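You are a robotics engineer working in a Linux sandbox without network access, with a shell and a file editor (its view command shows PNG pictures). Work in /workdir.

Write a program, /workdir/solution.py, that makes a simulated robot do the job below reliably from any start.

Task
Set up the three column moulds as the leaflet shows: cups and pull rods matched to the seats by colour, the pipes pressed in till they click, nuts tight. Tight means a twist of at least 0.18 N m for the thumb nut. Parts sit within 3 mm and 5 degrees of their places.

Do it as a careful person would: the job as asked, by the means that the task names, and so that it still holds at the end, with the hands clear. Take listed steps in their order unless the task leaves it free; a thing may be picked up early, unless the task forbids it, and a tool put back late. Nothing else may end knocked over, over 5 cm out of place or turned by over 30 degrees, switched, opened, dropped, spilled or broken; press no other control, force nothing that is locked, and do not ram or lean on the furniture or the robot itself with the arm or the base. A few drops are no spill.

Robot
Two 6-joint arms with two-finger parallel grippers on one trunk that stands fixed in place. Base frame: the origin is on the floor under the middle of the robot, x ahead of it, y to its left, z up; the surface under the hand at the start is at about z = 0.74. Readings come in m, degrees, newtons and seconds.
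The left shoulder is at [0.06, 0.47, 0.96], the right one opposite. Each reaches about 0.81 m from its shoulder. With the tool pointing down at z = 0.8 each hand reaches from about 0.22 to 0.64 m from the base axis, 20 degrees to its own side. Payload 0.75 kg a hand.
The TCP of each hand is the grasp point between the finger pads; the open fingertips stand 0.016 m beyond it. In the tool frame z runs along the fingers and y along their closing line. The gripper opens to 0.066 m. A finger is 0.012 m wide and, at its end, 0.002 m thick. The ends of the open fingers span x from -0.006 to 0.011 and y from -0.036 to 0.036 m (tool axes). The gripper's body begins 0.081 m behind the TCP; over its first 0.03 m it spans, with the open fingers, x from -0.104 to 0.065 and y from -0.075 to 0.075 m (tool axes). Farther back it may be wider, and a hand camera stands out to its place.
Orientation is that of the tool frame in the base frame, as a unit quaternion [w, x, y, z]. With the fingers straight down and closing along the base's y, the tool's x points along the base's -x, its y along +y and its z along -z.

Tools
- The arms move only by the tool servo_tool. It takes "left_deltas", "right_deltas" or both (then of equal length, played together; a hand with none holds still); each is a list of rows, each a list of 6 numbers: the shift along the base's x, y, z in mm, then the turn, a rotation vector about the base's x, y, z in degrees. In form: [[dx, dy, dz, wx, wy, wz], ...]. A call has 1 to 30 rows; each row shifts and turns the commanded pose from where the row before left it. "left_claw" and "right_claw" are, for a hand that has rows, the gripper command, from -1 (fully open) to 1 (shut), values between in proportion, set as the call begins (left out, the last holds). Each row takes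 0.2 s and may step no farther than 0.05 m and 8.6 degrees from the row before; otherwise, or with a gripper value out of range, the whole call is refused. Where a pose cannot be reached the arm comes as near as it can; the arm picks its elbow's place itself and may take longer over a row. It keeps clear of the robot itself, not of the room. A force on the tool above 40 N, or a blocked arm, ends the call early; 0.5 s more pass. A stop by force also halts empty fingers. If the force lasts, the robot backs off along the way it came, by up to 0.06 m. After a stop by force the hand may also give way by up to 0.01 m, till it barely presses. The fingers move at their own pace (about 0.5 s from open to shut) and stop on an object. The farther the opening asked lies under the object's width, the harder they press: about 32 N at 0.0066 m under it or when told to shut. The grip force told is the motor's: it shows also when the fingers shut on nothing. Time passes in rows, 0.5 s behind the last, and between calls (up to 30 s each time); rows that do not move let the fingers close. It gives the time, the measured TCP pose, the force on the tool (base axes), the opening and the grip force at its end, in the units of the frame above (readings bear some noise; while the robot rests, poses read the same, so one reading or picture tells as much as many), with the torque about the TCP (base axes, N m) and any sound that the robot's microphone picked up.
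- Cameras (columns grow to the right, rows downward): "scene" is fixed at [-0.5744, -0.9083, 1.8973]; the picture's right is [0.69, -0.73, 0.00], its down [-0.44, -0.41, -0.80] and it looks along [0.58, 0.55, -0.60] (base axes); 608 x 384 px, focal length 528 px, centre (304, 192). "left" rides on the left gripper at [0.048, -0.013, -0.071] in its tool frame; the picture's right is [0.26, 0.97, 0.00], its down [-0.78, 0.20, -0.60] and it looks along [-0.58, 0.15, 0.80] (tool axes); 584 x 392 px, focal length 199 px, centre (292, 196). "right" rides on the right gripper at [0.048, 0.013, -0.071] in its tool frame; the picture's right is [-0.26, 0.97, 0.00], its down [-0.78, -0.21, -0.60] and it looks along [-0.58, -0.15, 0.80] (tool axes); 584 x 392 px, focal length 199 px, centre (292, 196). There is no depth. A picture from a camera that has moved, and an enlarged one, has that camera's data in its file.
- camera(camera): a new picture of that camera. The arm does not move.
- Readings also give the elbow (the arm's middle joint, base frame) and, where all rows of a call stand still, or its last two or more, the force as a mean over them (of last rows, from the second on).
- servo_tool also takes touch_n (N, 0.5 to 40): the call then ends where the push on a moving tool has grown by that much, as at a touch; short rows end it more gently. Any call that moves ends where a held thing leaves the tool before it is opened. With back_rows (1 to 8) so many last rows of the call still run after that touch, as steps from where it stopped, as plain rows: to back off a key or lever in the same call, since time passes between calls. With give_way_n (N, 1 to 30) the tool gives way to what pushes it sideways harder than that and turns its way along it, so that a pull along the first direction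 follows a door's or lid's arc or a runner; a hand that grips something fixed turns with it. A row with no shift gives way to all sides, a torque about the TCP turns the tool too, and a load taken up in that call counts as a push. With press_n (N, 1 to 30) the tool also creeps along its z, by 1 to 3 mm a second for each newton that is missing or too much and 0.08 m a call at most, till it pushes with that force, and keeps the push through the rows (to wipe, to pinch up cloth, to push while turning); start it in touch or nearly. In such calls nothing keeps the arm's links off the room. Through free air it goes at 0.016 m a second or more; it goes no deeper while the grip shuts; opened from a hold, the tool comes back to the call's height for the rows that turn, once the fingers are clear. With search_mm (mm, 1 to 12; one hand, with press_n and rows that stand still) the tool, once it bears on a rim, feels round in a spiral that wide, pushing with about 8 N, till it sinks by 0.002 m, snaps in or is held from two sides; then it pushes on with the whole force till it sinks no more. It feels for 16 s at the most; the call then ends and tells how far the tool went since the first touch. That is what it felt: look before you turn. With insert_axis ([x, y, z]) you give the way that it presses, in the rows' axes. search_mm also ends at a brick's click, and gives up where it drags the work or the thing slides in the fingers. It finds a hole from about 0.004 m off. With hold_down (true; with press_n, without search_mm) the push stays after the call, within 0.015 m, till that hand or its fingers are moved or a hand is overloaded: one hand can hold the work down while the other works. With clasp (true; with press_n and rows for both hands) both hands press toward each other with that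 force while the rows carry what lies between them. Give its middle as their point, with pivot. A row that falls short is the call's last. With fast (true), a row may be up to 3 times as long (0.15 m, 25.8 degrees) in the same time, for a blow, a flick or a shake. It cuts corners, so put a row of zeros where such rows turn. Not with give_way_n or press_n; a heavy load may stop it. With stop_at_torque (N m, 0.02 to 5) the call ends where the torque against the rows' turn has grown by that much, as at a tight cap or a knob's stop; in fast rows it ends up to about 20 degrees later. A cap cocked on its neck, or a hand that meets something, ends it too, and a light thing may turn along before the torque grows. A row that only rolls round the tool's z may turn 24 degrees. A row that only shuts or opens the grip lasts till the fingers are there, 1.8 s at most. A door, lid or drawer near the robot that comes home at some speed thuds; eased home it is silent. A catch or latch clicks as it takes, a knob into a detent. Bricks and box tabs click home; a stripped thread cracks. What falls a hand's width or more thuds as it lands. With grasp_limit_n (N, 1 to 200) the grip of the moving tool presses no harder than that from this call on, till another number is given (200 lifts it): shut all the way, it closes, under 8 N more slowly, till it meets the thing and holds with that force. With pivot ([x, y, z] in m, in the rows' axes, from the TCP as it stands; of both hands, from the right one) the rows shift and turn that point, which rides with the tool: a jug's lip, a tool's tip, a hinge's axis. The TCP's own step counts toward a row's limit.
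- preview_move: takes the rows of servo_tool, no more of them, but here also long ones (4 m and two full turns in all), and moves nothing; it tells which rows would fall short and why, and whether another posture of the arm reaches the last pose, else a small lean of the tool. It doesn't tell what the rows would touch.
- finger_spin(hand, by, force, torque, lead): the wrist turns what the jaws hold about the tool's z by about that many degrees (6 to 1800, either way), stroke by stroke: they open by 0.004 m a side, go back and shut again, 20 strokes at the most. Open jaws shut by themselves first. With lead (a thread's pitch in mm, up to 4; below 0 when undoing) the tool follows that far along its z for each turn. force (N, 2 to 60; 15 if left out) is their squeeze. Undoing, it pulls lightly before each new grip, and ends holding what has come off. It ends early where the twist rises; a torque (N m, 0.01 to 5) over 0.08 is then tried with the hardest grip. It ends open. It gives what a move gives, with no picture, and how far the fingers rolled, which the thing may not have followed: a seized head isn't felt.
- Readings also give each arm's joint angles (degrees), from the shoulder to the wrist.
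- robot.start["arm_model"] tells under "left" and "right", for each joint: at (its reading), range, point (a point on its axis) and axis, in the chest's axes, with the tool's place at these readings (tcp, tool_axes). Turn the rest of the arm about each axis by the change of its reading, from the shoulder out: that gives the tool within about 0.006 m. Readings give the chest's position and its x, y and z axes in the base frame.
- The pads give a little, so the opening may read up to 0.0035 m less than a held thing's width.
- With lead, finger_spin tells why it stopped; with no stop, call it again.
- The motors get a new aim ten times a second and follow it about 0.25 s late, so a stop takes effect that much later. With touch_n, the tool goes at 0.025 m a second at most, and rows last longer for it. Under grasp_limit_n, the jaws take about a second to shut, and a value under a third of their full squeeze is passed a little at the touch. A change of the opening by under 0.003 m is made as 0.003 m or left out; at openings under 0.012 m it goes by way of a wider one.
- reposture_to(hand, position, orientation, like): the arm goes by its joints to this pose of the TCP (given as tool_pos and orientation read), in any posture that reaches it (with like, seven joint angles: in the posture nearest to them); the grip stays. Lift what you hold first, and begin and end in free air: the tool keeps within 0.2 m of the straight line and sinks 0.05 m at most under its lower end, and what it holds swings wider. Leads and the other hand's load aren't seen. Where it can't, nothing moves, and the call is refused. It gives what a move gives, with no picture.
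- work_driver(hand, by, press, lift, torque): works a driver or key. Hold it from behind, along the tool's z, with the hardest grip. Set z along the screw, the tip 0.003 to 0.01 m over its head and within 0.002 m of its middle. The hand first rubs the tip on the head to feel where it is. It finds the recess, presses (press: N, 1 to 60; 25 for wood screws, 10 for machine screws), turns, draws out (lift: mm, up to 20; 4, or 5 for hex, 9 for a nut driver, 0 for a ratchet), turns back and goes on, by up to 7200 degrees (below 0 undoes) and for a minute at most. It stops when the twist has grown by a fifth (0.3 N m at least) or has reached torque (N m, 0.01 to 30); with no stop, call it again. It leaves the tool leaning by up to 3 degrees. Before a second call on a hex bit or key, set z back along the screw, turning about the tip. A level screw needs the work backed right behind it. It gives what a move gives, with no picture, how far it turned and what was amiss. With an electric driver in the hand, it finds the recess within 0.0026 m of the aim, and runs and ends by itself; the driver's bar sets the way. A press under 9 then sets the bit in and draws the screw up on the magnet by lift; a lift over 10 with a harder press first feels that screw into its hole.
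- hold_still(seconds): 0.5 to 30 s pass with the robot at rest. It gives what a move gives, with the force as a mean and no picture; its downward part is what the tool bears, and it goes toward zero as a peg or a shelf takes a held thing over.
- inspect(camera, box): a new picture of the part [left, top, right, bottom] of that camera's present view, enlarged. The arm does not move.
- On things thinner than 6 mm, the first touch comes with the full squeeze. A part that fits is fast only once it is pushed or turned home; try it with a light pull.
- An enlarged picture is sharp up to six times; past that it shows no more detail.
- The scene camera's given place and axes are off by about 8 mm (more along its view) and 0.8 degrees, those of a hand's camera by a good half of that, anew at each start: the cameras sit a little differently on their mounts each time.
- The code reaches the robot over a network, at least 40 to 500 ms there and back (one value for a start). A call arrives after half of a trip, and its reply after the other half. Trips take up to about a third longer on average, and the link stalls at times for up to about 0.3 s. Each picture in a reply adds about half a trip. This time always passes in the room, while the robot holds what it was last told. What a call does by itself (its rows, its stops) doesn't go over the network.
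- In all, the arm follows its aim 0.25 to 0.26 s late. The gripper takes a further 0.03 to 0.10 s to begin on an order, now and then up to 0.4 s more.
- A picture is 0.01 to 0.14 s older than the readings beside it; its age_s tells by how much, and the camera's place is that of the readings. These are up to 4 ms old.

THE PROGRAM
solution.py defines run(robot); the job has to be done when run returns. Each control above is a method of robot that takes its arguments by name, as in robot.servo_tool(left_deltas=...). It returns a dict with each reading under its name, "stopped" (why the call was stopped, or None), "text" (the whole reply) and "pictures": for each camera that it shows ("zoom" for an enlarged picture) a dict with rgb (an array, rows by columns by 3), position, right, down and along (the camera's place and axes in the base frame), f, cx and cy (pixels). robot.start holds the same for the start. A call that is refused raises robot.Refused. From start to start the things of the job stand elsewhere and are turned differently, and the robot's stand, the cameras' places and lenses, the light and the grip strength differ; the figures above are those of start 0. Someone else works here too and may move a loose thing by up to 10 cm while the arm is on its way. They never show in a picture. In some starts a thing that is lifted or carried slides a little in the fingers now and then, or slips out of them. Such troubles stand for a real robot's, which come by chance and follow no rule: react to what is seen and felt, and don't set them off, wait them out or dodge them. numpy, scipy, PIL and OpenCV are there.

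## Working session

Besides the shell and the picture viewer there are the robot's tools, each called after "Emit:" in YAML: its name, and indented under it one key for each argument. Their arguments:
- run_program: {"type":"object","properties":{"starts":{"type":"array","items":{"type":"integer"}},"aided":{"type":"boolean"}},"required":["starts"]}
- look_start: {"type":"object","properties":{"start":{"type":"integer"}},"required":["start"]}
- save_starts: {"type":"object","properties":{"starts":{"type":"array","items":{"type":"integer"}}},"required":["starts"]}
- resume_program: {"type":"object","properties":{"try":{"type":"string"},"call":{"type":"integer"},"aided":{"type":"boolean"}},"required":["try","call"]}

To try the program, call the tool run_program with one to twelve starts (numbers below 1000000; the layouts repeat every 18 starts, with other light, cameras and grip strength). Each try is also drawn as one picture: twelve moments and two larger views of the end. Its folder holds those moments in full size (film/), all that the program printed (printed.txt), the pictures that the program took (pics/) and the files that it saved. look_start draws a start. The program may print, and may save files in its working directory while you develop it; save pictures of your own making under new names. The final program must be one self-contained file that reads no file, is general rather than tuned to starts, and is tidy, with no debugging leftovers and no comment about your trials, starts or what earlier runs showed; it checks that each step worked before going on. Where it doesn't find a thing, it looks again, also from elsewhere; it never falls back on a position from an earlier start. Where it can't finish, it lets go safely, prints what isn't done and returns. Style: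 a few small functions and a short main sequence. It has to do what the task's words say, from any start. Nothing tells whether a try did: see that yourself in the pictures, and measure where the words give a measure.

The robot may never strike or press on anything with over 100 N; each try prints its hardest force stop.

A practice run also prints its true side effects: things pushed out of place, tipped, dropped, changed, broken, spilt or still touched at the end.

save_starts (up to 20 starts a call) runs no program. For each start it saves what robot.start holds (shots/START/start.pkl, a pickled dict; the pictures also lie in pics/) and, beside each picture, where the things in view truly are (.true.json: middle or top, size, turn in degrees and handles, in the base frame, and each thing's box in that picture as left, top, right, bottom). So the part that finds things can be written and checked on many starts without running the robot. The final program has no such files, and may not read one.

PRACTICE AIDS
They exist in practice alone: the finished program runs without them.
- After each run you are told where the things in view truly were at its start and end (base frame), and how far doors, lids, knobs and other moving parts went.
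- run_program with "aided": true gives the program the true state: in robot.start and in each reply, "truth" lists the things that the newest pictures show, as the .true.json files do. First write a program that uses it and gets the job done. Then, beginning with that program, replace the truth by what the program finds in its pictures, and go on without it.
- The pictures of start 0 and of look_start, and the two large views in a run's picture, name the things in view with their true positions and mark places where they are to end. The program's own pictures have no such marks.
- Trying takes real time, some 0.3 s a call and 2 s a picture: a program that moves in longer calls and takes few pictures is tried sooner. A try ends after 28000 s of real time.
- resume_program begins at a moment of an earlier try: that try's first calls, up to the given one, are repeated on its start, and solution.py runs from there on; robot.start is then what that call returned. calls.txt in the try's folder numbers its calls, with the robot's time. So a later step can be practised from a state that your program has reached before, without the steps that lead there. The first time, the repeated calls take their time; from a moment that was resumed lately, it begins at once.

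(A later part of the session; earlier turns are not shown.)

```bash
cd /workdir; cat src/z_exp.py src/z_exp2.py src/z_sur.py tmp/mock.py lg vw
```

```text
def seat(b, x, z): return lambda: b.base.pose() @ shift(x * MM, ROW_Y * MM, z * MM)
def settle_on(b, arm, part, place, parent):
    b.release(arm, parent); part.loosen(spread(2, 2)); b.watch(arm, [part], place())
    note('seen', part.name, to_twist(inv(place()) @ part.pose()) / UNITS); tell(part, b.base)
def cup_step(b, cup):
    place = seat(b, SEAT_X[cup.colour], BOARD_TOP)
    arm = b.fetch(cup, place(), .008); tell(cup)
    b.enter(arm, place, .008, []); tell(cup)
    b.lower(arm, place, -.003); tell(cup)
    settle_on(b, arm, cup, place, b.base)
def pipe_step(b, cup, pipe):
    place = lambda: cup.pose() @ shift(z=CUP_FLOOR * MM)
    arm = b.fetch(pipe, place(), .022, 2); tell(pipe)
    b.enter(arm, place, .022, [cup]); tell(pipe, cup)
    b.lower(arm, place, .004); b.lower(arm, place, -.002); tell(pipe, cup)
    point = apply(inv(arm.tool.pose()) @ pipe.pose(), np.array([0, 0, pipe.grip_height]))
    q, start = arm.q, apply(arm.tool.pose(), point)
    for force in (6, 10, 14, 17, 20, 23):
        drift = (apply(arm.tool.pose(), point) - start) * [1, 1, 0]
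        q = q + arm.joints(pose(-.7 * drift) @ arm.tool.pose()) - arm.q
        arm.goal = q; arm.push(q, point, force)
        note('pressed', force, (apply(arm.tool.pose(), point) - start) / MM); tell(pipe, cup)
        if arm.reply.get('heard'): break
    arm.push(arm.q, point, 0); note('unloaded', (apply(arm.tool.pose(), point) - start) / MM); tell(pipe, cup)
    b.jolt(pipe, 1, 2); cup.loosen(spread(np.array([1, 1, .1]), .3)); b.watch(arm, [cup, pipe], place()); tell(pipe, cup)
    settle_on(b, arm, pipe, place, b.base)
def nut_step(b, nut, x, z):
    place = seat(b, x, z)
    arm = b.fetch(nut, place(), .022, 30); tell(nut)
    entry = (STUD_TOP - z) * MM
    aim = b.hold_over(arm, place, entry + .02)
    b.travel(arm, aim(entry + .025)); b.watch(arm, [nut], place())
    arm.slide(aim(entry + .006)); b.watch(arm, [nut], place())
    foot = apply(inv(arm.tool.pose()), nut.pose()[:3, 3])
    arm.settle(aim(entry + .0035), foot, .5 * MM, 2.5 * MM); tell(nut, b.base)
    b.lower(arm, place, entry - .006); tell(nut)
    b.jolt(nut, .5, 2); b.watch(arm, [nut], place()); note('nut at', to_twist(inv(place()) @ nut.pose()) / UNITS)
    arm.held = None; nut.attach(b.base, spread(2, 2))
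    for by in (180, 360, 720, 1800, 1800, 1800):
        arm.call('finger_spin', hand=arm.side, by=by, force=15, torque=.3, lead=1.0); note(arm.reply['text'][:600])
        nut.loosen(spread(np.array([.5, .5, 3]), np.array([2, 2, 25]))); b.watch(arm, [nut], place()); note('nut at', to_twist(inv(place()) @ nut.pose()) / UNITS); tell(nut, b.base)
    arm.command = arm.q + SAG; arm.grip(.045); arm.rise(.04)
def brace_bare(b):
    place, brace = seat(b, 0, SHOULDER), b.brace
    arm = b.fetch(brace, place(), .022); tell(brace)
    try: b.enter(arm, place, .022, [])
    except Trouble as e: note(e)
    tell(brace, b.base)
    b.lower(arm, place, .005); b.lower(arm, place, -.004); tell(brace, b.base)
    settle_on(b, arm, brace, place, b.base)
def run(robot):
    global SPY
    import json
    SPY = robot = Spy(robot); st = int(os.getcwd().split('start')[1])
    b = SPY.bench = Bench(robot)
    seed(b, json.load(open(f'/workdir/shots/{st % 18}/pics/000_scene.true.json'))['things'])
    for arm in b.arms: b.look(arm, picture=robot.start['pictures'][arm.side])
    if st in (13, 8):
        nut_step(b, max(b.nuts, key=lambda p: -p.middle()[Y]), 137, SHOULDER)
    elif st in (2, 6):
        brace_bare(b); save(b, 'brace')
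        if st == 2: nut_step(b, max(b.nuts, key=lambda p: -p.middle()[Y]), 137, SHOULDER + 10)
    else:
        for cup in b.cups: cup_step(b, cup)
        save(b, 'cups')
        for cup, pipe in zip(b.cups[::-1], sorted(b.pipes, key=lambda p: (p.pose()[Z, Z] < .5, p.middle()[X]))): pipe_step(b, cup, pipe)
        save(b, 'pipes')
def brace_test(b):
    brace = b.brace
    for p in b.pipes:
        p.rest(b.base, shift(*b.offset(p, b.base.pose)[:2], .0282) @ turn(Z, np.arctan2(*(inv(b.base.pose()) @ p.pose())[[1, 0], 0])), [2, 3, 4], spread(.2, .1))
    place0 = seat(b, 0, SHOULDER)
    arm = b.fetch(brace, place0(), .045); tell(brace)
    def tops(): return np.array(sorted(apply(inv(place0()) @ p.pose(), np.array([0, 0, .12])).tolist())) - np.c_[[-.072, 0, .072], [0] * 3, [0] * 3]
    def place():
        t = tops(); return place0() @ shift((t[:, 0].max() + t[:, 0].min()) / 2, t[:, 1].mean()) @ turn(Z, (t[2, 1] - t[0, 1]) / .144)
    entry = .0432
    aim = b.hold_over(arm, place, entry + .02)
    b.travel(arm, aim(entry + .025)); b.watch(arm, [*b.pipes, brace], place())
    near = -np.sign(place()[X, Y])
    def at(z, roll=0, dx=0, dy=0): return place() @ shift(dx * MM, dy * MM * near, entry + z * MM) @ turn(X, -near * roll * DEG) @ inv(place()) @ aim(0)
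    def state(tag): note(tag, to_twist(inv(place() @ shift(z=entry)) @ brace.pose() @ turn(Z, np.pi * (brace.pose()[:3, 0] @ place()[:3, 0] < 0))) / UNITS)
    for mode, dx, dy in [(0, 0, 0)] * 4 + [(0, 2, 0), (0, 0, 2)] + [(1, 0, 0), (1, 0, 0), (1, 2, 0), (1, -2, 0), (1, 0, 1.5), (1, 0, -1.5), (1, 3, 0), (1, 0, 0)]:
        roll = 8 * mode; h = 4 * mode; dy0 = dy + 2.5 * mode
        arm.slide(at(6 + h, roll, dx, dy0)); b.jolt(brace, .3, .5)
        for p in b.pipes: p.loosen(spread(np.array([1, 1, 0]), 0))
        b.watch(arm, [*b.pipes, brace], place()); note('== try', mode, dx, dy, 'tops', (tops() * 1000).ravel())
        foot = apply(inv(arm.tool.pose()), brace.pose()[:3, 3])
        arm.settle(at(3.5 + h, roll, dx, dy0), foot, .5 * MM, 2.5 * MM); state('lined')
        if mode:
            arm.slide(at(-2, roll, dx, dy0), 3 * MM, touching=True); state('dipped')
            arm.slide(at(-5, roll, dx, dy - 1), 2 * MM, touching=True); state('drawn')
            arm.slide(at(-9, 0, dx, dy), 2 * MM, touching=True)
        else: b.lower(arm, lambda: place() @ shift(dx * MM, dy * MM * near), entry - .008)
        state('result'); tell(brace, *b.pipes)
        last = (mode, dx, dy)
    for z in (.026, .014, .004, -.004): b.lower(arm, place0, z); tell(brace)
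    settle_on(b, arm, brace, place0, b.base); save(b, 'brace')
def nut_test(b, nut, x):
    place = seat(b, x, SHOULDER + 10)
    arm = b.fetch(nut, place(), .022, 4); tell(nut)
    b.enter(arm, place, .012, []); b.lower(arm, place, .001); tell(nut)
    settle_on(b, arm, nut, place, b.base)
    room, options = Room(b.parts, nut), []
    spins = np.arange(24) * 15 * DEG
    for lean, grip in nut.grips():
        costs = np.array([room.best_spin(arm, place(), [s], grip, .042, .01)[0] for s in spins])
        for i in range(24): options.append((costs[np.arange(i, i + 7) % 24].max() + 4 * (lean / (30 * DEG)) ** 2, spins[i], lean, grip))
    cost, end, lean, grip = min(options, key=lambda o: o[0]); note('stroke', cost, end / DEG, lean / DEG)
    def at(s, dz=0): return place() @ shift(z=height + dz) @ turn(Z, s) @ grip
    def tau(): return float(np.array(arm.reply[arm.side + '_torque']) @ arm.tool.pose()[:3, Z])
    def yaw(T): return np.arctan2(*(inv(place()) @ T)[[1, 0], 0])
    height = b.offset(nut, place)[Z]
    start = end + 90 * DEG - (end + 90 * DEG - yaw(nut.pose()) - 22.5 * DEG) % (45 * DEG)
    b.travel(arm, at(start, .03), .042); b.look(arm, [nut]); arm.slide(at(start))
    for k in range(30):
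        arm.settle(at(start), PAD, 1.5 * MM, 2.5 * MM)
        t = truth_of(nut); slow = t['centre'][2] < .8645
        if not slow:
            arm.follow([arm.joints(at(s, -.001)) for s in np.linspace(start, end, 13)[1:]], 0, wait=3, gently=False, touching=True)
            note('turned', k, 'tau', tau(), to_twist(inv(at(end)) @ arm.tool.pose()) / UNITS); tell(nut, b.base)
        else:
            arm.grip(0)
            for s in np.linspace(start, end, 19)[1:]:
                arm.follow([arm.joints(at(s, -.001))], gently=False, touching=True)
                note('step', k, 'tau', tau(), 'lag', to_twist(inv(at(s)) @ arm.tool.pose())[5] / DEG, 'true', truth_of(nut)['centre'], truth_of(nut)['yaw'], truth_of(b.base)['yaw'], arm.opening / MM, arm.reply.get('heard', ''))
                if abs(tau()) > .7: break
        if abs(tau()) > .5: break
        nut.fix = nut.fix @ turn(Z, end - start) @ shift(z=(end - start) / 6283); height += (end - start) / 6283
        start = end + 90 * DEG
        arm.follow([arm.joints(at(s)) for s in np.linspace(end, start, 13)[1:]], .042, wait=3)
        if k % 4 == 3:
            nut.loosen(spread(np.array([.2, .2, .5]), np.array([.2, .2, 8]))); b.watch(arm, [nut], place()); note('nut at', to_twist(inv(place()) @ nut.pose()) / UNITS)
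    arm.push(arm.q, PAD, 0); arm.grip(.042); arm.rise(.04); nut.loosen(spread(np.array([.2, .2, .5]), np.array([.2, .2, 20]))); b.watch(arm, [nut], place()); note('nut at', to_twist(inv(place()) @ nut.pose()) / UNITS); tell(nut, b.base)
def run(robot):
    global SPY
    SPY = robot = Spy(robot); st = int(os.getcwd().split('start')[1].split('_')[0])
    robot.start = pickle.load(open(f'/workdir/shots/{st}/start.pkl', 'rb'))
    b = SPY.bench = Bench(robot)
    load(b, f'/workdir/runs/016_start{st}/state_{"pipes" if st == 15 else "brace"}.pkl')
    for a in b.arms: a.call('hold_still', seconds=.5)
    if st == 15: brace_test(b)
    else: nut_test(b, max(b.nuts, key=lambda p: -p.middle()[Y] if st == 2 else p.middle()[X]), 137 if st == 2 else -137)
def run(robot):
    b = Bench(robot); L, R = b.arms; out = dict(start=robot.start, views=[])
    for arm, y in ((R, -.32), (L, .08), (L, .26), (R, -.12)):
        T = shift(.27, y, 1.08) @ turn(Y, np.pi + 22 * DEG)
        arm.follow([arm.joints(T)], gently=False)
        p = arm.photograph(np.array(box((.29, .64), (y - .17, y + .17), [TRAY])))
        out['views'].append((arm.side, p, arm.reply))
    pickle.dump(out, open('sur.pkl', 'wb'))
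# plans only: prints the chosen arm/lean for each layout
import sys,json,pickle,time,os
os.chdir('/workdir/tmp');exec(open('/workdir/solution.py').read())
class R:
    Refused=Exception
def plan(b,part,target,entry,fussy=1,src=None):
    t=time.time();c,p=b.choose(part,part.pose() if src is None else src,target,entry,fussy)
    if not p: return '--'
    return '%s%+.0f(%.1f)'%(p[0].side[0],np.degrees(np.arctan2(-p[1][Z,X],-p[1][Z,Z])),c)
for st in map(int,sys.argv[1:]):
    Frame.frames,Frame.cov=[],np.zeros((0,0));t0=time.time()
    r=R();r.start=pickle.load(open(f'/workdir/shots/{st}/start.pkl','rb'));b=Bench(r)
    seed(b,json.load(open(f'/workdir/shots/{st%18}/pics/000_scene.true.json'))['things']);B=b.base.pose();out=[]
    relay=min(b.free_places,key=lambda T:abs(T[Y,3]))
    def do(part,T,entry):
        s=plan(b,part,T,entry)
        if s=='--' or float(s.split('(')[1][:-1])>8: s+='['+plan(b,part,relay,0,.2)+' '+plan(b,part,T,entry,1,relay)+']'
        out.append(s);part.put(None,T,spread(0,0))
    at=lambda x,z:B@shift(x*MM,ROW_Y*MM,z*MM);xs=list(SEAT_X.values())
    for c,x in zip(b.cups,xs): do(c,at(x,23),.008)
    out.append('|')
    for p,x in zip(sorted(b.pipes,key=lambda p:(p.pose()[Z,Z]<.5,p.middle()[X])),xs[::-1]): do(p,at(x,25),.022)
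    out.append('|');do(b.brace,at(0,105),.04);out.append('|')
    for p,x in zip(b.nuts,POST_X): do(p,at(x,115),.012)
    out.append('|')
    for p,x in zip(b.rods,xs): do(p,at(x,25),.12)
    out.append('|')
    for p,x in zip(sorted(b.collars,key=lambda p:p.middle()[X]),xs[::-1]): do(p,at(x,135),.068)
    print(st,' '.join(out),'%.0fs'%(time.time()-t0))
#!/bin/bash
grep -vE '^(t:|left_|right_|chest)' runs/$1/log.txt | sed -E "s/\{'left_deltas': /L/;s/\{'right_deltas': /R/;s/'(left|right)_claw'/c/;s/ miss \[[^]]*\]/${MISS:+&}/;s/  +/ /g;s/\[ /[/g" | cut -c1-${W:-200}
#!/usr/bin/env python3
import sys,cv2,numpy as np,glob
run=sys.argv[1]; ims=[]
for n in sys.argv[2:]:
    p=f'runs/{run}/v{int(n):04d}.jpg' if n.isdigit() else glob.glob(f'runs/{run}/{n}')[0]
    ims.append(cv2.resize(cv2.imread(p),(584,392)))
c=2 if len(ims) in (2,4) else min(3,len(ims))
while len(ims)%c: ims.append(ims[0]*0)
cv2.imwrite('tmp/a.png',np.vstack([np.hstack(ims[i:i+c]) for i in range(0,len(ims),c)]))
```

```bash
cd /workdir; ./build; export OMP_NUM_THREADS=1; (python3 tmp/det.py 18 19 20 21 22 23 > tmp/d1.txt 2>&1 &) ; time python3 tmp/det.py 24 25 26 27 28 30 > tmp/d2.txt 2>&1; sleep 15; grep missing tmp/d1.txt tmp/d2.txt; tail -3 tmp/d2.txt
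```

```text
tmp/d1.txt:18 missing ['pipe', 'nut'] 28s
tmp/d1.txt:19 missing [] 33s
tmp/d1.txt:20 missing ['base'] 40s
tmp/d1.txt:21 missing ['yellow rod', 'blue rod'] 27s
tmp/d2.txt:24 missing [] 25s
tmp/d2.txt:25 missing ['pipe'] 26s
tmp/d2.txt:26 missing ['nut'] 26s
tmp/d2.txt:27 missing [] 25s
tmp/d2.txt:28 missing ['pipe', 'nut'] 25s
tmp/d2.txt:30 missing [] 26s
30 0 rod y TRUE 0.47 0.67 0.99 80 d8
30 0 rod b TRUE 0.31 0.56 1.00 72 d9
30 missing [] 26s
real	2m33.834s
user	2m29.666s
sys	0m2.402s
```

View /workdir/start0/pics/000_scene.png

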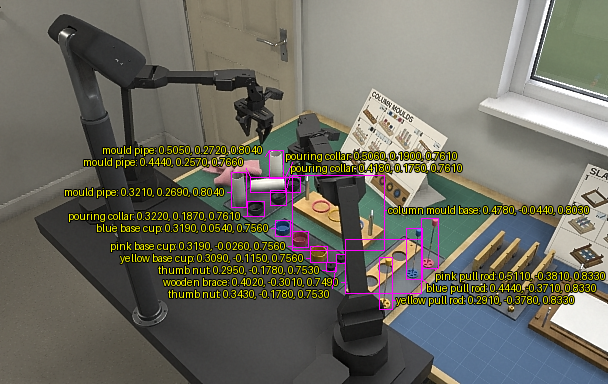

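```bash
cd /workdir; cat > tmp/dsum.py <<'E'
import sys,collections,numpy as np
D=collections.defaultdict(list)
for f in ('tmp/d1.txt','tmp/d2.txt'):
    for l in open(f):
        w=l.split()
        if len(w)==10 and w[4] in('TRUE','false'): D[w[2],w[4]].append((float(w[5]),float(w[6]),float(w[7]),int(w[8]),w[0],w[1],w[3],w[9]))
for k in ('base','brace','pipe','cup','collar','rod','nut'):
    T=sorted(D[k,'TRUE'],key=lambda r:r[1]);F=sorted(D[k,'false'],key=lambda r:-r[1])
    print(k,'TRUE',len(T),'q pct',np.percentile([r[1] for r in T if r[2]>.6],[0,10,25,50,100]).round(2),'s pct',np.percentile([r[0] for r in T if r[1]>.5],[0,10,50]).round(2))
    print('   low:',T[:6]);print('   false',len(F),F[:6])
E
python3 tmp/dsum.py
```

```text
base TRUE 15 q pct [0.29 0.43 0.69 0.78 0.83] s pct [0.18 0.19 0.26]
   low: [(0.22, 0.29, 0.94, 537, '21', '3', 'w', 'd14'), (0.25, 0.42, 0.9, 522, '30', '3', 'w', 'd19'), (0.28, 0.45, 0.77, 468, '18', '3', 'w', 'd22'), (0.19, 0.62, 0.53, 300, '23', '3', 'w', 'd23'), (0.18, 0.68, 0.89, 518, '28', '3', 'w', 'd9'), (0.26, 0.71, 0.92, 528, '23', '1', 'w', 'd13')]
   false 22 [(0.22, 0.38, 0.87, 505, '20', '3', 'w', 'd37'), (0.2, 0.36, 0.73, 431, '20', '3', 'w', 'd83'), (0.25, 0.31, 0.78, 465, '20', '3', 'w', 'd53'), (0.18, 0.28, 0.81, 474, '28', '3', 'w', 'd48'), (0.27, 0.28, 1.0, 579, '30', '3', 'w', 'd75'), (0.22, 0.27, 1.0, 576, '21', '3', 'w', 'd60')]
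brace TRUE 13 q pct [0.66 0.79 0.86 0.94 0.98] s pct [0.29 0.35 0.51]
   low: [(0.58, 0.66, 1.0, 342, '23', '3', 'w', 'd20'), (0.48, 0.78, 0.94, 300, '22', '3', 'w', 'd11'), (0.61, 0.84, 0.88, 305, '18', '3', 'w', 'd7'), (0.82, 0.87, 1.0, 342, '26', '3', 'w', 'd5'), (0.43, 0.88, 0.73, 227, '28', '3', 'w', 'd15'), (0.73, 0.94, 1.0, 346, '19', '0', 'w', 'd5')]
   false 11 [(0.27, 0.55, 0.66, 192, '19', '3', 'w', 'd85'), (0.28, 0.3, 0.82, 322, '19', '1', 'w', 'd435'), (0.29, 0.29, 0.7, 235, '19', '3', 'w', 'd344'), (0.23, 0.29, 0.66, 260, '19', '1', 'w', 'd370'), (0.29, 0.25, 0.84, 329, '19', '2', 'w', 'd611'), (0.25, 0.24, 0.68, 259, '19', '2', 'w', 'd535')]
pipe TRUE 38 q pct [0.22 0.44 0.65 0.76 0.94] s pct [0.19 0.25 0.42]
   low: [(0.22, 0.15, 0.6, 58, '24', '1', 'w', 'd32'), (0.2, 0.22, 0.7, 85, '18', '2', 'w', 'd34'), (0.25, 0.24, 0.93, 95, '25', '2', 'w', 'd34'), (0.3, 0.29, 1.0, 106, '28', '1', 'w', 'd18'), (0.24, 0.31, 0.88, 92, '25', '2', 'w', 'd5'), (0.3, 0.51, 0.43, 37, '26', '1', 'w', 'd25')]
   false 97 [(0.23, 0.93, 0.26, 29, '23', '0', 'w', 'd518'), (0.19, 0.93, 0.28, 29, '27', '3', 'w', 'd557'), (0.22, 0.9, 0.27, 31, '26', '3', 'w', 'd312'), (0.16, 0.77, 0.3, 30, '28', '3', 'w', 'd620'), (0.25, 0.7, 0.34, 40, '22', '3', 'w', 'd275'), (0.2, 0.67, 0.3, 30, '22', '3', 'w', 'd622')]
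cup TRUE 41 q pct [0.58 0.65 0.74 0.84 0.98] s pct [0.19 0.32 0.61]
   low: [(0.46, 0.58, 1.0, 87, '22', '3', 'y', 'd5'), (0.22, 0.59, 0.36, 30, '24', '3', 'b', 'd23'), (0.51, 0.6, 1.0, 95, '18', '3', 'y', 'd7'), (0.52, 0.61, 0.96, 81, '23', '3', 'y', 'd5'), (0.52, 0.62, 0.92, 80, '28', '1', 'b', 'd3'), (0.51, 0.68, 1.0, 87, '28', '3', 'p', 'd5')]
   false 32 [(0.4, 0.51, 0.98, 82, '23', '3', 'p', 'd80'), (0.4, 0.5, 1.0, 87, '26', '3', 'p', 'd80'), (0.34, 0.34, 1.0, 76, '20', '3', 'b', 'd244'), (0.2, 0.3, 1.0, 79, '20', '3', 'b', 'd181'), (0.24, 0.22, 1.0, 74, '23', '3', 'b', 'd221'), (0.18, 0.21, 1.0, 77, '20', '3', 'b', 'd140')]
collar TRUE 36 q pct [0.55 0.64 0.7  0.73 0.82] s pct [0.29 0.39 0.5 ]
   low: [(0.29, 0.55, 1.0, 115, '19', '1', 'b', 'd10'), (0.3, 0.59, 1.0, 118, '28', '1', 'b', 'd3'), (0.55, 0.6, 1.0, 107, '28', '1', 'b', 'd4'), (0.49, 0.62, 1.0, 108, '18', '1', 'b', 'd4'), (0.5, 0.65, 1.0, 111, '18', '1', 'b', 'd4'), (0.32, 0.67, 1.0, 115, '23', '2', 'b', 'd5')]
   false 32 [(0.17, 0.46, 0.35, 42, '25', '3', 'b', 'd145'), (0.16, 0.43, 0.29, 33, '24', '3', 'b', 'd131'), (0.33, 0.37, 1.0, 110, '20', '3', 'b', 'd286'), (0.16, 0.34, 0.39, 34, '24', '3', 'b', 'd517'), (0.18, 0.28, 0.54, 62, '19', '3', 'b', 'd119'), (0.27, 0.25, 1.0, 108, '23', '3', 'b', 'd289')]
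rod TRUE 40 q pct [0.28 0.49 0.55 0.61 0.7 ] s pct [0.17 0.19 0.29]
   low: [(0.2, 0.28, 0.66, 46, '22', '0', 'p', 'd2'), (0.17, 0.39, 1.0, 88, '23', '0', 'y', 'd3'), (0.17, 0.41, 0.68, 53, '23', '3', 'y', 'd4'), (0.29, 0.48, 1.0, 88, '21', '0', 'y', 'd12'), (0.18, 0.5, 1.0, 77, '21', '0', 'b', 'd10'), (0.19, 0.5, 0.63, 39, '22', '3', 'p', 'd13')]
   false 35 [(0.19, 0.28, 0.63, 43, '23', '2', 'p', 'd726'), (0.2, 0.27, 0.63, 42, '30', '1', 'p', 'd729'), (0.21, 0.26, 0.63, 43, '25', '1', 'p', 'd716'), (0.16, 0.25, 0.64, 45, '24', '2', 'p', 'd717'), (0.15, 0.25, 0.66, 48, '27', '2', 'p', 'd724'), (0.15, 0.23, 0.63, 39, '25', '3', 'p', 'd175')]
nut TRUE 21 q pct [0.48 0.6  0.7  0.84 0.93] s pct [0.23 0.41 0.55]
   low: [(0.41, 0.48, 1.0, 45, '28', '3', 'b', 'd2'), (0.49, 0.56, 1.0, 42, '19', '3', 'b', 'd8'), (0.34, 0.6, 1.0, 44, '20', '3', 'b', 'd11'), (0.53, 0.63, 1.0, 43, '27', '3', 'b', 'd0'), (0.42, 0.65, 1.02, 41, '21', '3', 'b', 'd21'), (0.53, 0.72, 1.0, 42, '24', '3', 'b', 'd11')]
   false 76 [(0.24, 0.69, 0.5, 21, '28', '1', 'b', 'd468'), (0.24, 0.48, 0.72, 29, '28', '1', 'b', 'd467'), (0.33, 0.47, 0.83, 34, '18', '3', 'b', 'd207'), (0.23, 0.46, 0.7, 28, '18', '2', 'b', 'd522'), (0.37, 0.44, 1.02, 42, '22', '0', 'b', 'd266'), (0.22, 0.43, 0.66, 27, '26', '1', 'b', 'd405')]
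```

```bash
cd /workdir
W=170 ./lg 018_start2 | grep -vE '^ *#' | tail -62 | cut -c1-170; ./lg 016_start15 | grep -E "seen|pressed" | head -30
```

```text
 nut est [519.9 -254.8 865.8] tilt 0.4 true [519. -255. 866.] -92.0 0
 base est [507.4 -117.9 803. ] tilt 0.0 true [506. -118. 804.] -86.0 0
turned 18 tau -0.11 [-1. -0.9 -0.2 0.6 -0.3 -0.7]
 nut est [519.9 -254.8 865.6] tilt 0.4 true [519. -255. 865.] 178.0 0
 base est [507.4 -117.9 803. ] tilt 0.0 true [506. -118. 803.] -86.0 0
turned 19 tau -0.11 [-0.9 -1.1 0.3 0.5 -0.1 -0.8]
 nut est [519.9 -254.8 865.3] tilt 0.4 true [519. -255. 865.] 88.0 0
 base est [507.4 -117.9 803. ] tilt 0.0 true [506. -118. 803.] -86.0 0
 look #114 right fin:0.99/128(0.1) bas:0.73/96(0.7) nut:0.69/260(0.4)
 look #115 left bas:0.13/15(0.1) nut:0.90/49(0.6)
nut at [0.6 -0.5 1.7 -0.5 -0.4 174.1]
turned 20 tau -0.15 [-1.5 -1. -0.2 0.6 -0.3 -0.5]
 nut est [519. -254.8 865.1] tilt 0.4 true [518. -255. 865.] -2.0 0
 base est [507. -117.8 803. ] tilt 0.0 true [506. -118. 803.] -86.0 0
turned 21 tau -0.12 [-0.4 -1. -0.7 0.5 -0.4 -1. ]
 nut est [519. -254.8 864.9] tilt 0.4 true [518. -255. 865.] -92.0 0
 base est [507. -117.8 803. ] tilt 0.0 true [506. -118. 804.] -86.0 0
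turned 22 tau -0.13 [0.5 -1.8 1.3 0.7 0. -0.6]
 nut est [519. -254.8 864.6] tilt 0.4 true [517. -255. 865.] 178.0 0
 base est [507. -117.8 803. ] tilt 0.0 true [505. -119. 804.] -87.0 0
step 23 tau -0.13 lag -0.97 true [0.516, -0.255, 0.864] 173.0 -87.0 25.8 
step 23 tau -0.09 lag -0.99 true [0.516, -0.255, 0.864] 168.0 -87.0 25.8 
step 23 tau -0.13 lag -0.7 true [0.516, -0.255, 0.864] 163.0 -87.0 25.8 
step 23 tau -0.1 lag -0.88 true [0.516, -0.255, 0.864] 158.0 -87.0 25.8 
step 23 tau -0.07 lag -0.94 true [0.516, -0.255, 0.864] 153.0 -87.0 25.8 
step 23 tau -0.12 lag -1.08 true [0.516, -0.255, 0.864] 148.0 -87.0 25.8 
step 23 tau -0.14 lag -0.78 true [0.516, -0.255, 0.864] 143.0 -87.0 25.8 
step 23 tau -0.13 lag -0.84 true [0.516, -0.255, 0.864] 138.0 -87.0 25.8 
step 23 tau -0.13 lag -0.66 true [0.516, -0.255, 0.864] 133.0 -87.0 25.8 
step 23 tau -0.12 lag -0.44 true [0.516, -0.255, 0.864] 128.0 -87.0 25.8 
step 23 tau -0.1 lag -0.7 true [0.516, -0.255, 0.864] 123.0 -87.0 25.8 
step 23 tau -0.13 lag -0.87 true [0.516, -0.255, 0.864] 118.0 -87.0 25.8 
step 23 tau -0.13 lag -0.59 true [0.516, -0.255, 0.864] 113.0 -87.0 25.8 
step 23 tau -0.12 lag -0.66 true [0.516, -0.255, 0.864] 108.0 -87.0 25.8 
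step 23 tau -0.12 lag -0.36 true [0.516, -0.255, 0.864] 103.0 -87.0 25.8 
step 23 tau -0.11 lag -0.77 true [0.516, -0.255, 0.864] 98.0 -87.0 25.8 
step 23 tau -0.1 lag -0.66 true [0.517, -0.255, 0.864] 93.0 -87.0 25.8 
step 23 tau -0.13 lag -0.89 true [0.517, -0.255, 0.864] 88.0 -87.0 25.8 
 look #142 right fin:0.99/129(0.1) bas:0.70/106(1.6) nut:0.66/261(0.9)
 look #143 left bas:0.17/17(0.0) nut:0.84/47(1.2)
nut at [0.6 -0.7 0.7 -0.6 -0.5 174.2]
step 24 tau -0.13 lag -0.74 true [0.517, -0.255, 0.864] 83.0 -87.0 25.8 
step 24 tau -0.14 lag -0.74 true [0.517, -0.255, 0.864] 78.0 -87.0 25.8 
step 24 tau -0.08 lag -0.45 true [0.516, -0.255, 0.864] 72.0 -87.0 25.8 
step 24 tau -0.09 lag -0.42 true [0.516, -0.255, 0.864] 67.0 -87.0 25.8 
step 24 tau -0.15 lag -0.62 true [0.516, -0.255, 0.864] 62.0 -87.0 25.8 
step 24 tau -0.15 lag -0.5 true [0.516, -0.255, 0.864] 57.0 -87.0 25.8 
step 24 tau -0.18 lag -0.6 true [0.516, -0.255, 0.864] 52.0 -87.0 25.8 
step 24 tau -0.16 lag -0.39 true [0.516, -0.255, 0.864] 47.0 -87.0 25.8 
step 24 tau -0.24 lag -0.57 true [0.516, -0.255, 0.864] 42.0 -87.0 25.8 
step 24 tau -0.28 lag -0.69 true [0.516, -0.255, 0.864] 38.0 -87.0 25.8 
step 24 tau -0.35 lag -0.96 true [0.516, -0.255, 0.864] 33.0 -87.0 25.8 
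step 24 tau -0.43 lag -1.12 true [0.516, -0.255, 0.864] 28.0 -87.0 25.8 
step 24 tau -0.5 lag -1.07 true [0.516, -0.255, 0.864] 23.0 -87.0 25.8 
step 24 tau -0.59 lag -1.47 true [0.516, -0.255, 0.864] 19.0 -87.0 26.0 
step 24 tau -0.68 lag -1.42 true [0.516, -0.255, 0.864] 14.0 -87.0 26.0 
step 24 tau -0.76 lag -1.82 true [0.516, -0.255, 0.864] 10.0 -87.0 26.2 
 look #165 right fin:1.00/46(0.1) nut:0.52/262(3.0)
 look #166 left bas:0.10/16(0.1) nut:0.86/94(1.7)
nut at [0.6 -1.3 0.2 0.7 0.6 -174.1]
 nut est [514.5 -255.7 863.7] tilt 0.6 true [514. -255. 864.] 9.0 0
 base est [504.8 -118.4 803. ] tilt 0.0 true [504. -118. 803.] -87.0 0
seen pink cup [0.2 -0.2 1.7 0.8 -0.2 -30.1]
seen yellow cup [-0.5 0.5 1.6 0.6 0.1 -74.8]
seen blue cup [-0.4 0.4 1.4 -0.4 0.1 165.6]
pressed 6 [0.2 0.1 0. ]
pressed 10 [-0.5 -0.4 -0.3]
pressed 14 [-0.6 -0.9 -0.3]
pressed 17 [-0.7 -1.1 -0.4]
pressed 20 [-0.7 -1.2 -0.6]
pressed 23 [-0.3 -0.9 -1.6]
seen pipe [-0.5 0.4 1.4 0.7 -0.2 -29.4]
pressed 6 [-0.4 0.7 -0.4]
pressed 10 [-0.9 1. -0.5]
pressed 14 [-1.7 1.7 -0.9]
pressed 17 [-1.5 1.5 -1.1]
pressed 20 [-1.2 0.9 -1.3]
seen pipe [0.5 0.8 1.7 -0.1 -1.1 -44.1]
pressed 6 [-0.5 0.6 -0.4]
pressed 10 [-0.8 0.6 -0.6]
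pressed 14 [-1.5 1.1 -0.6]
pressed 17 [-1.6 0.8 -1.1]
pressed 20 [-1.4 1.3 -1.1]
pressed 23 [-1. 1.4 -1.3]
seen pipe [0. -0.1 1.6 -0.2 -2.1 -150.1]
```

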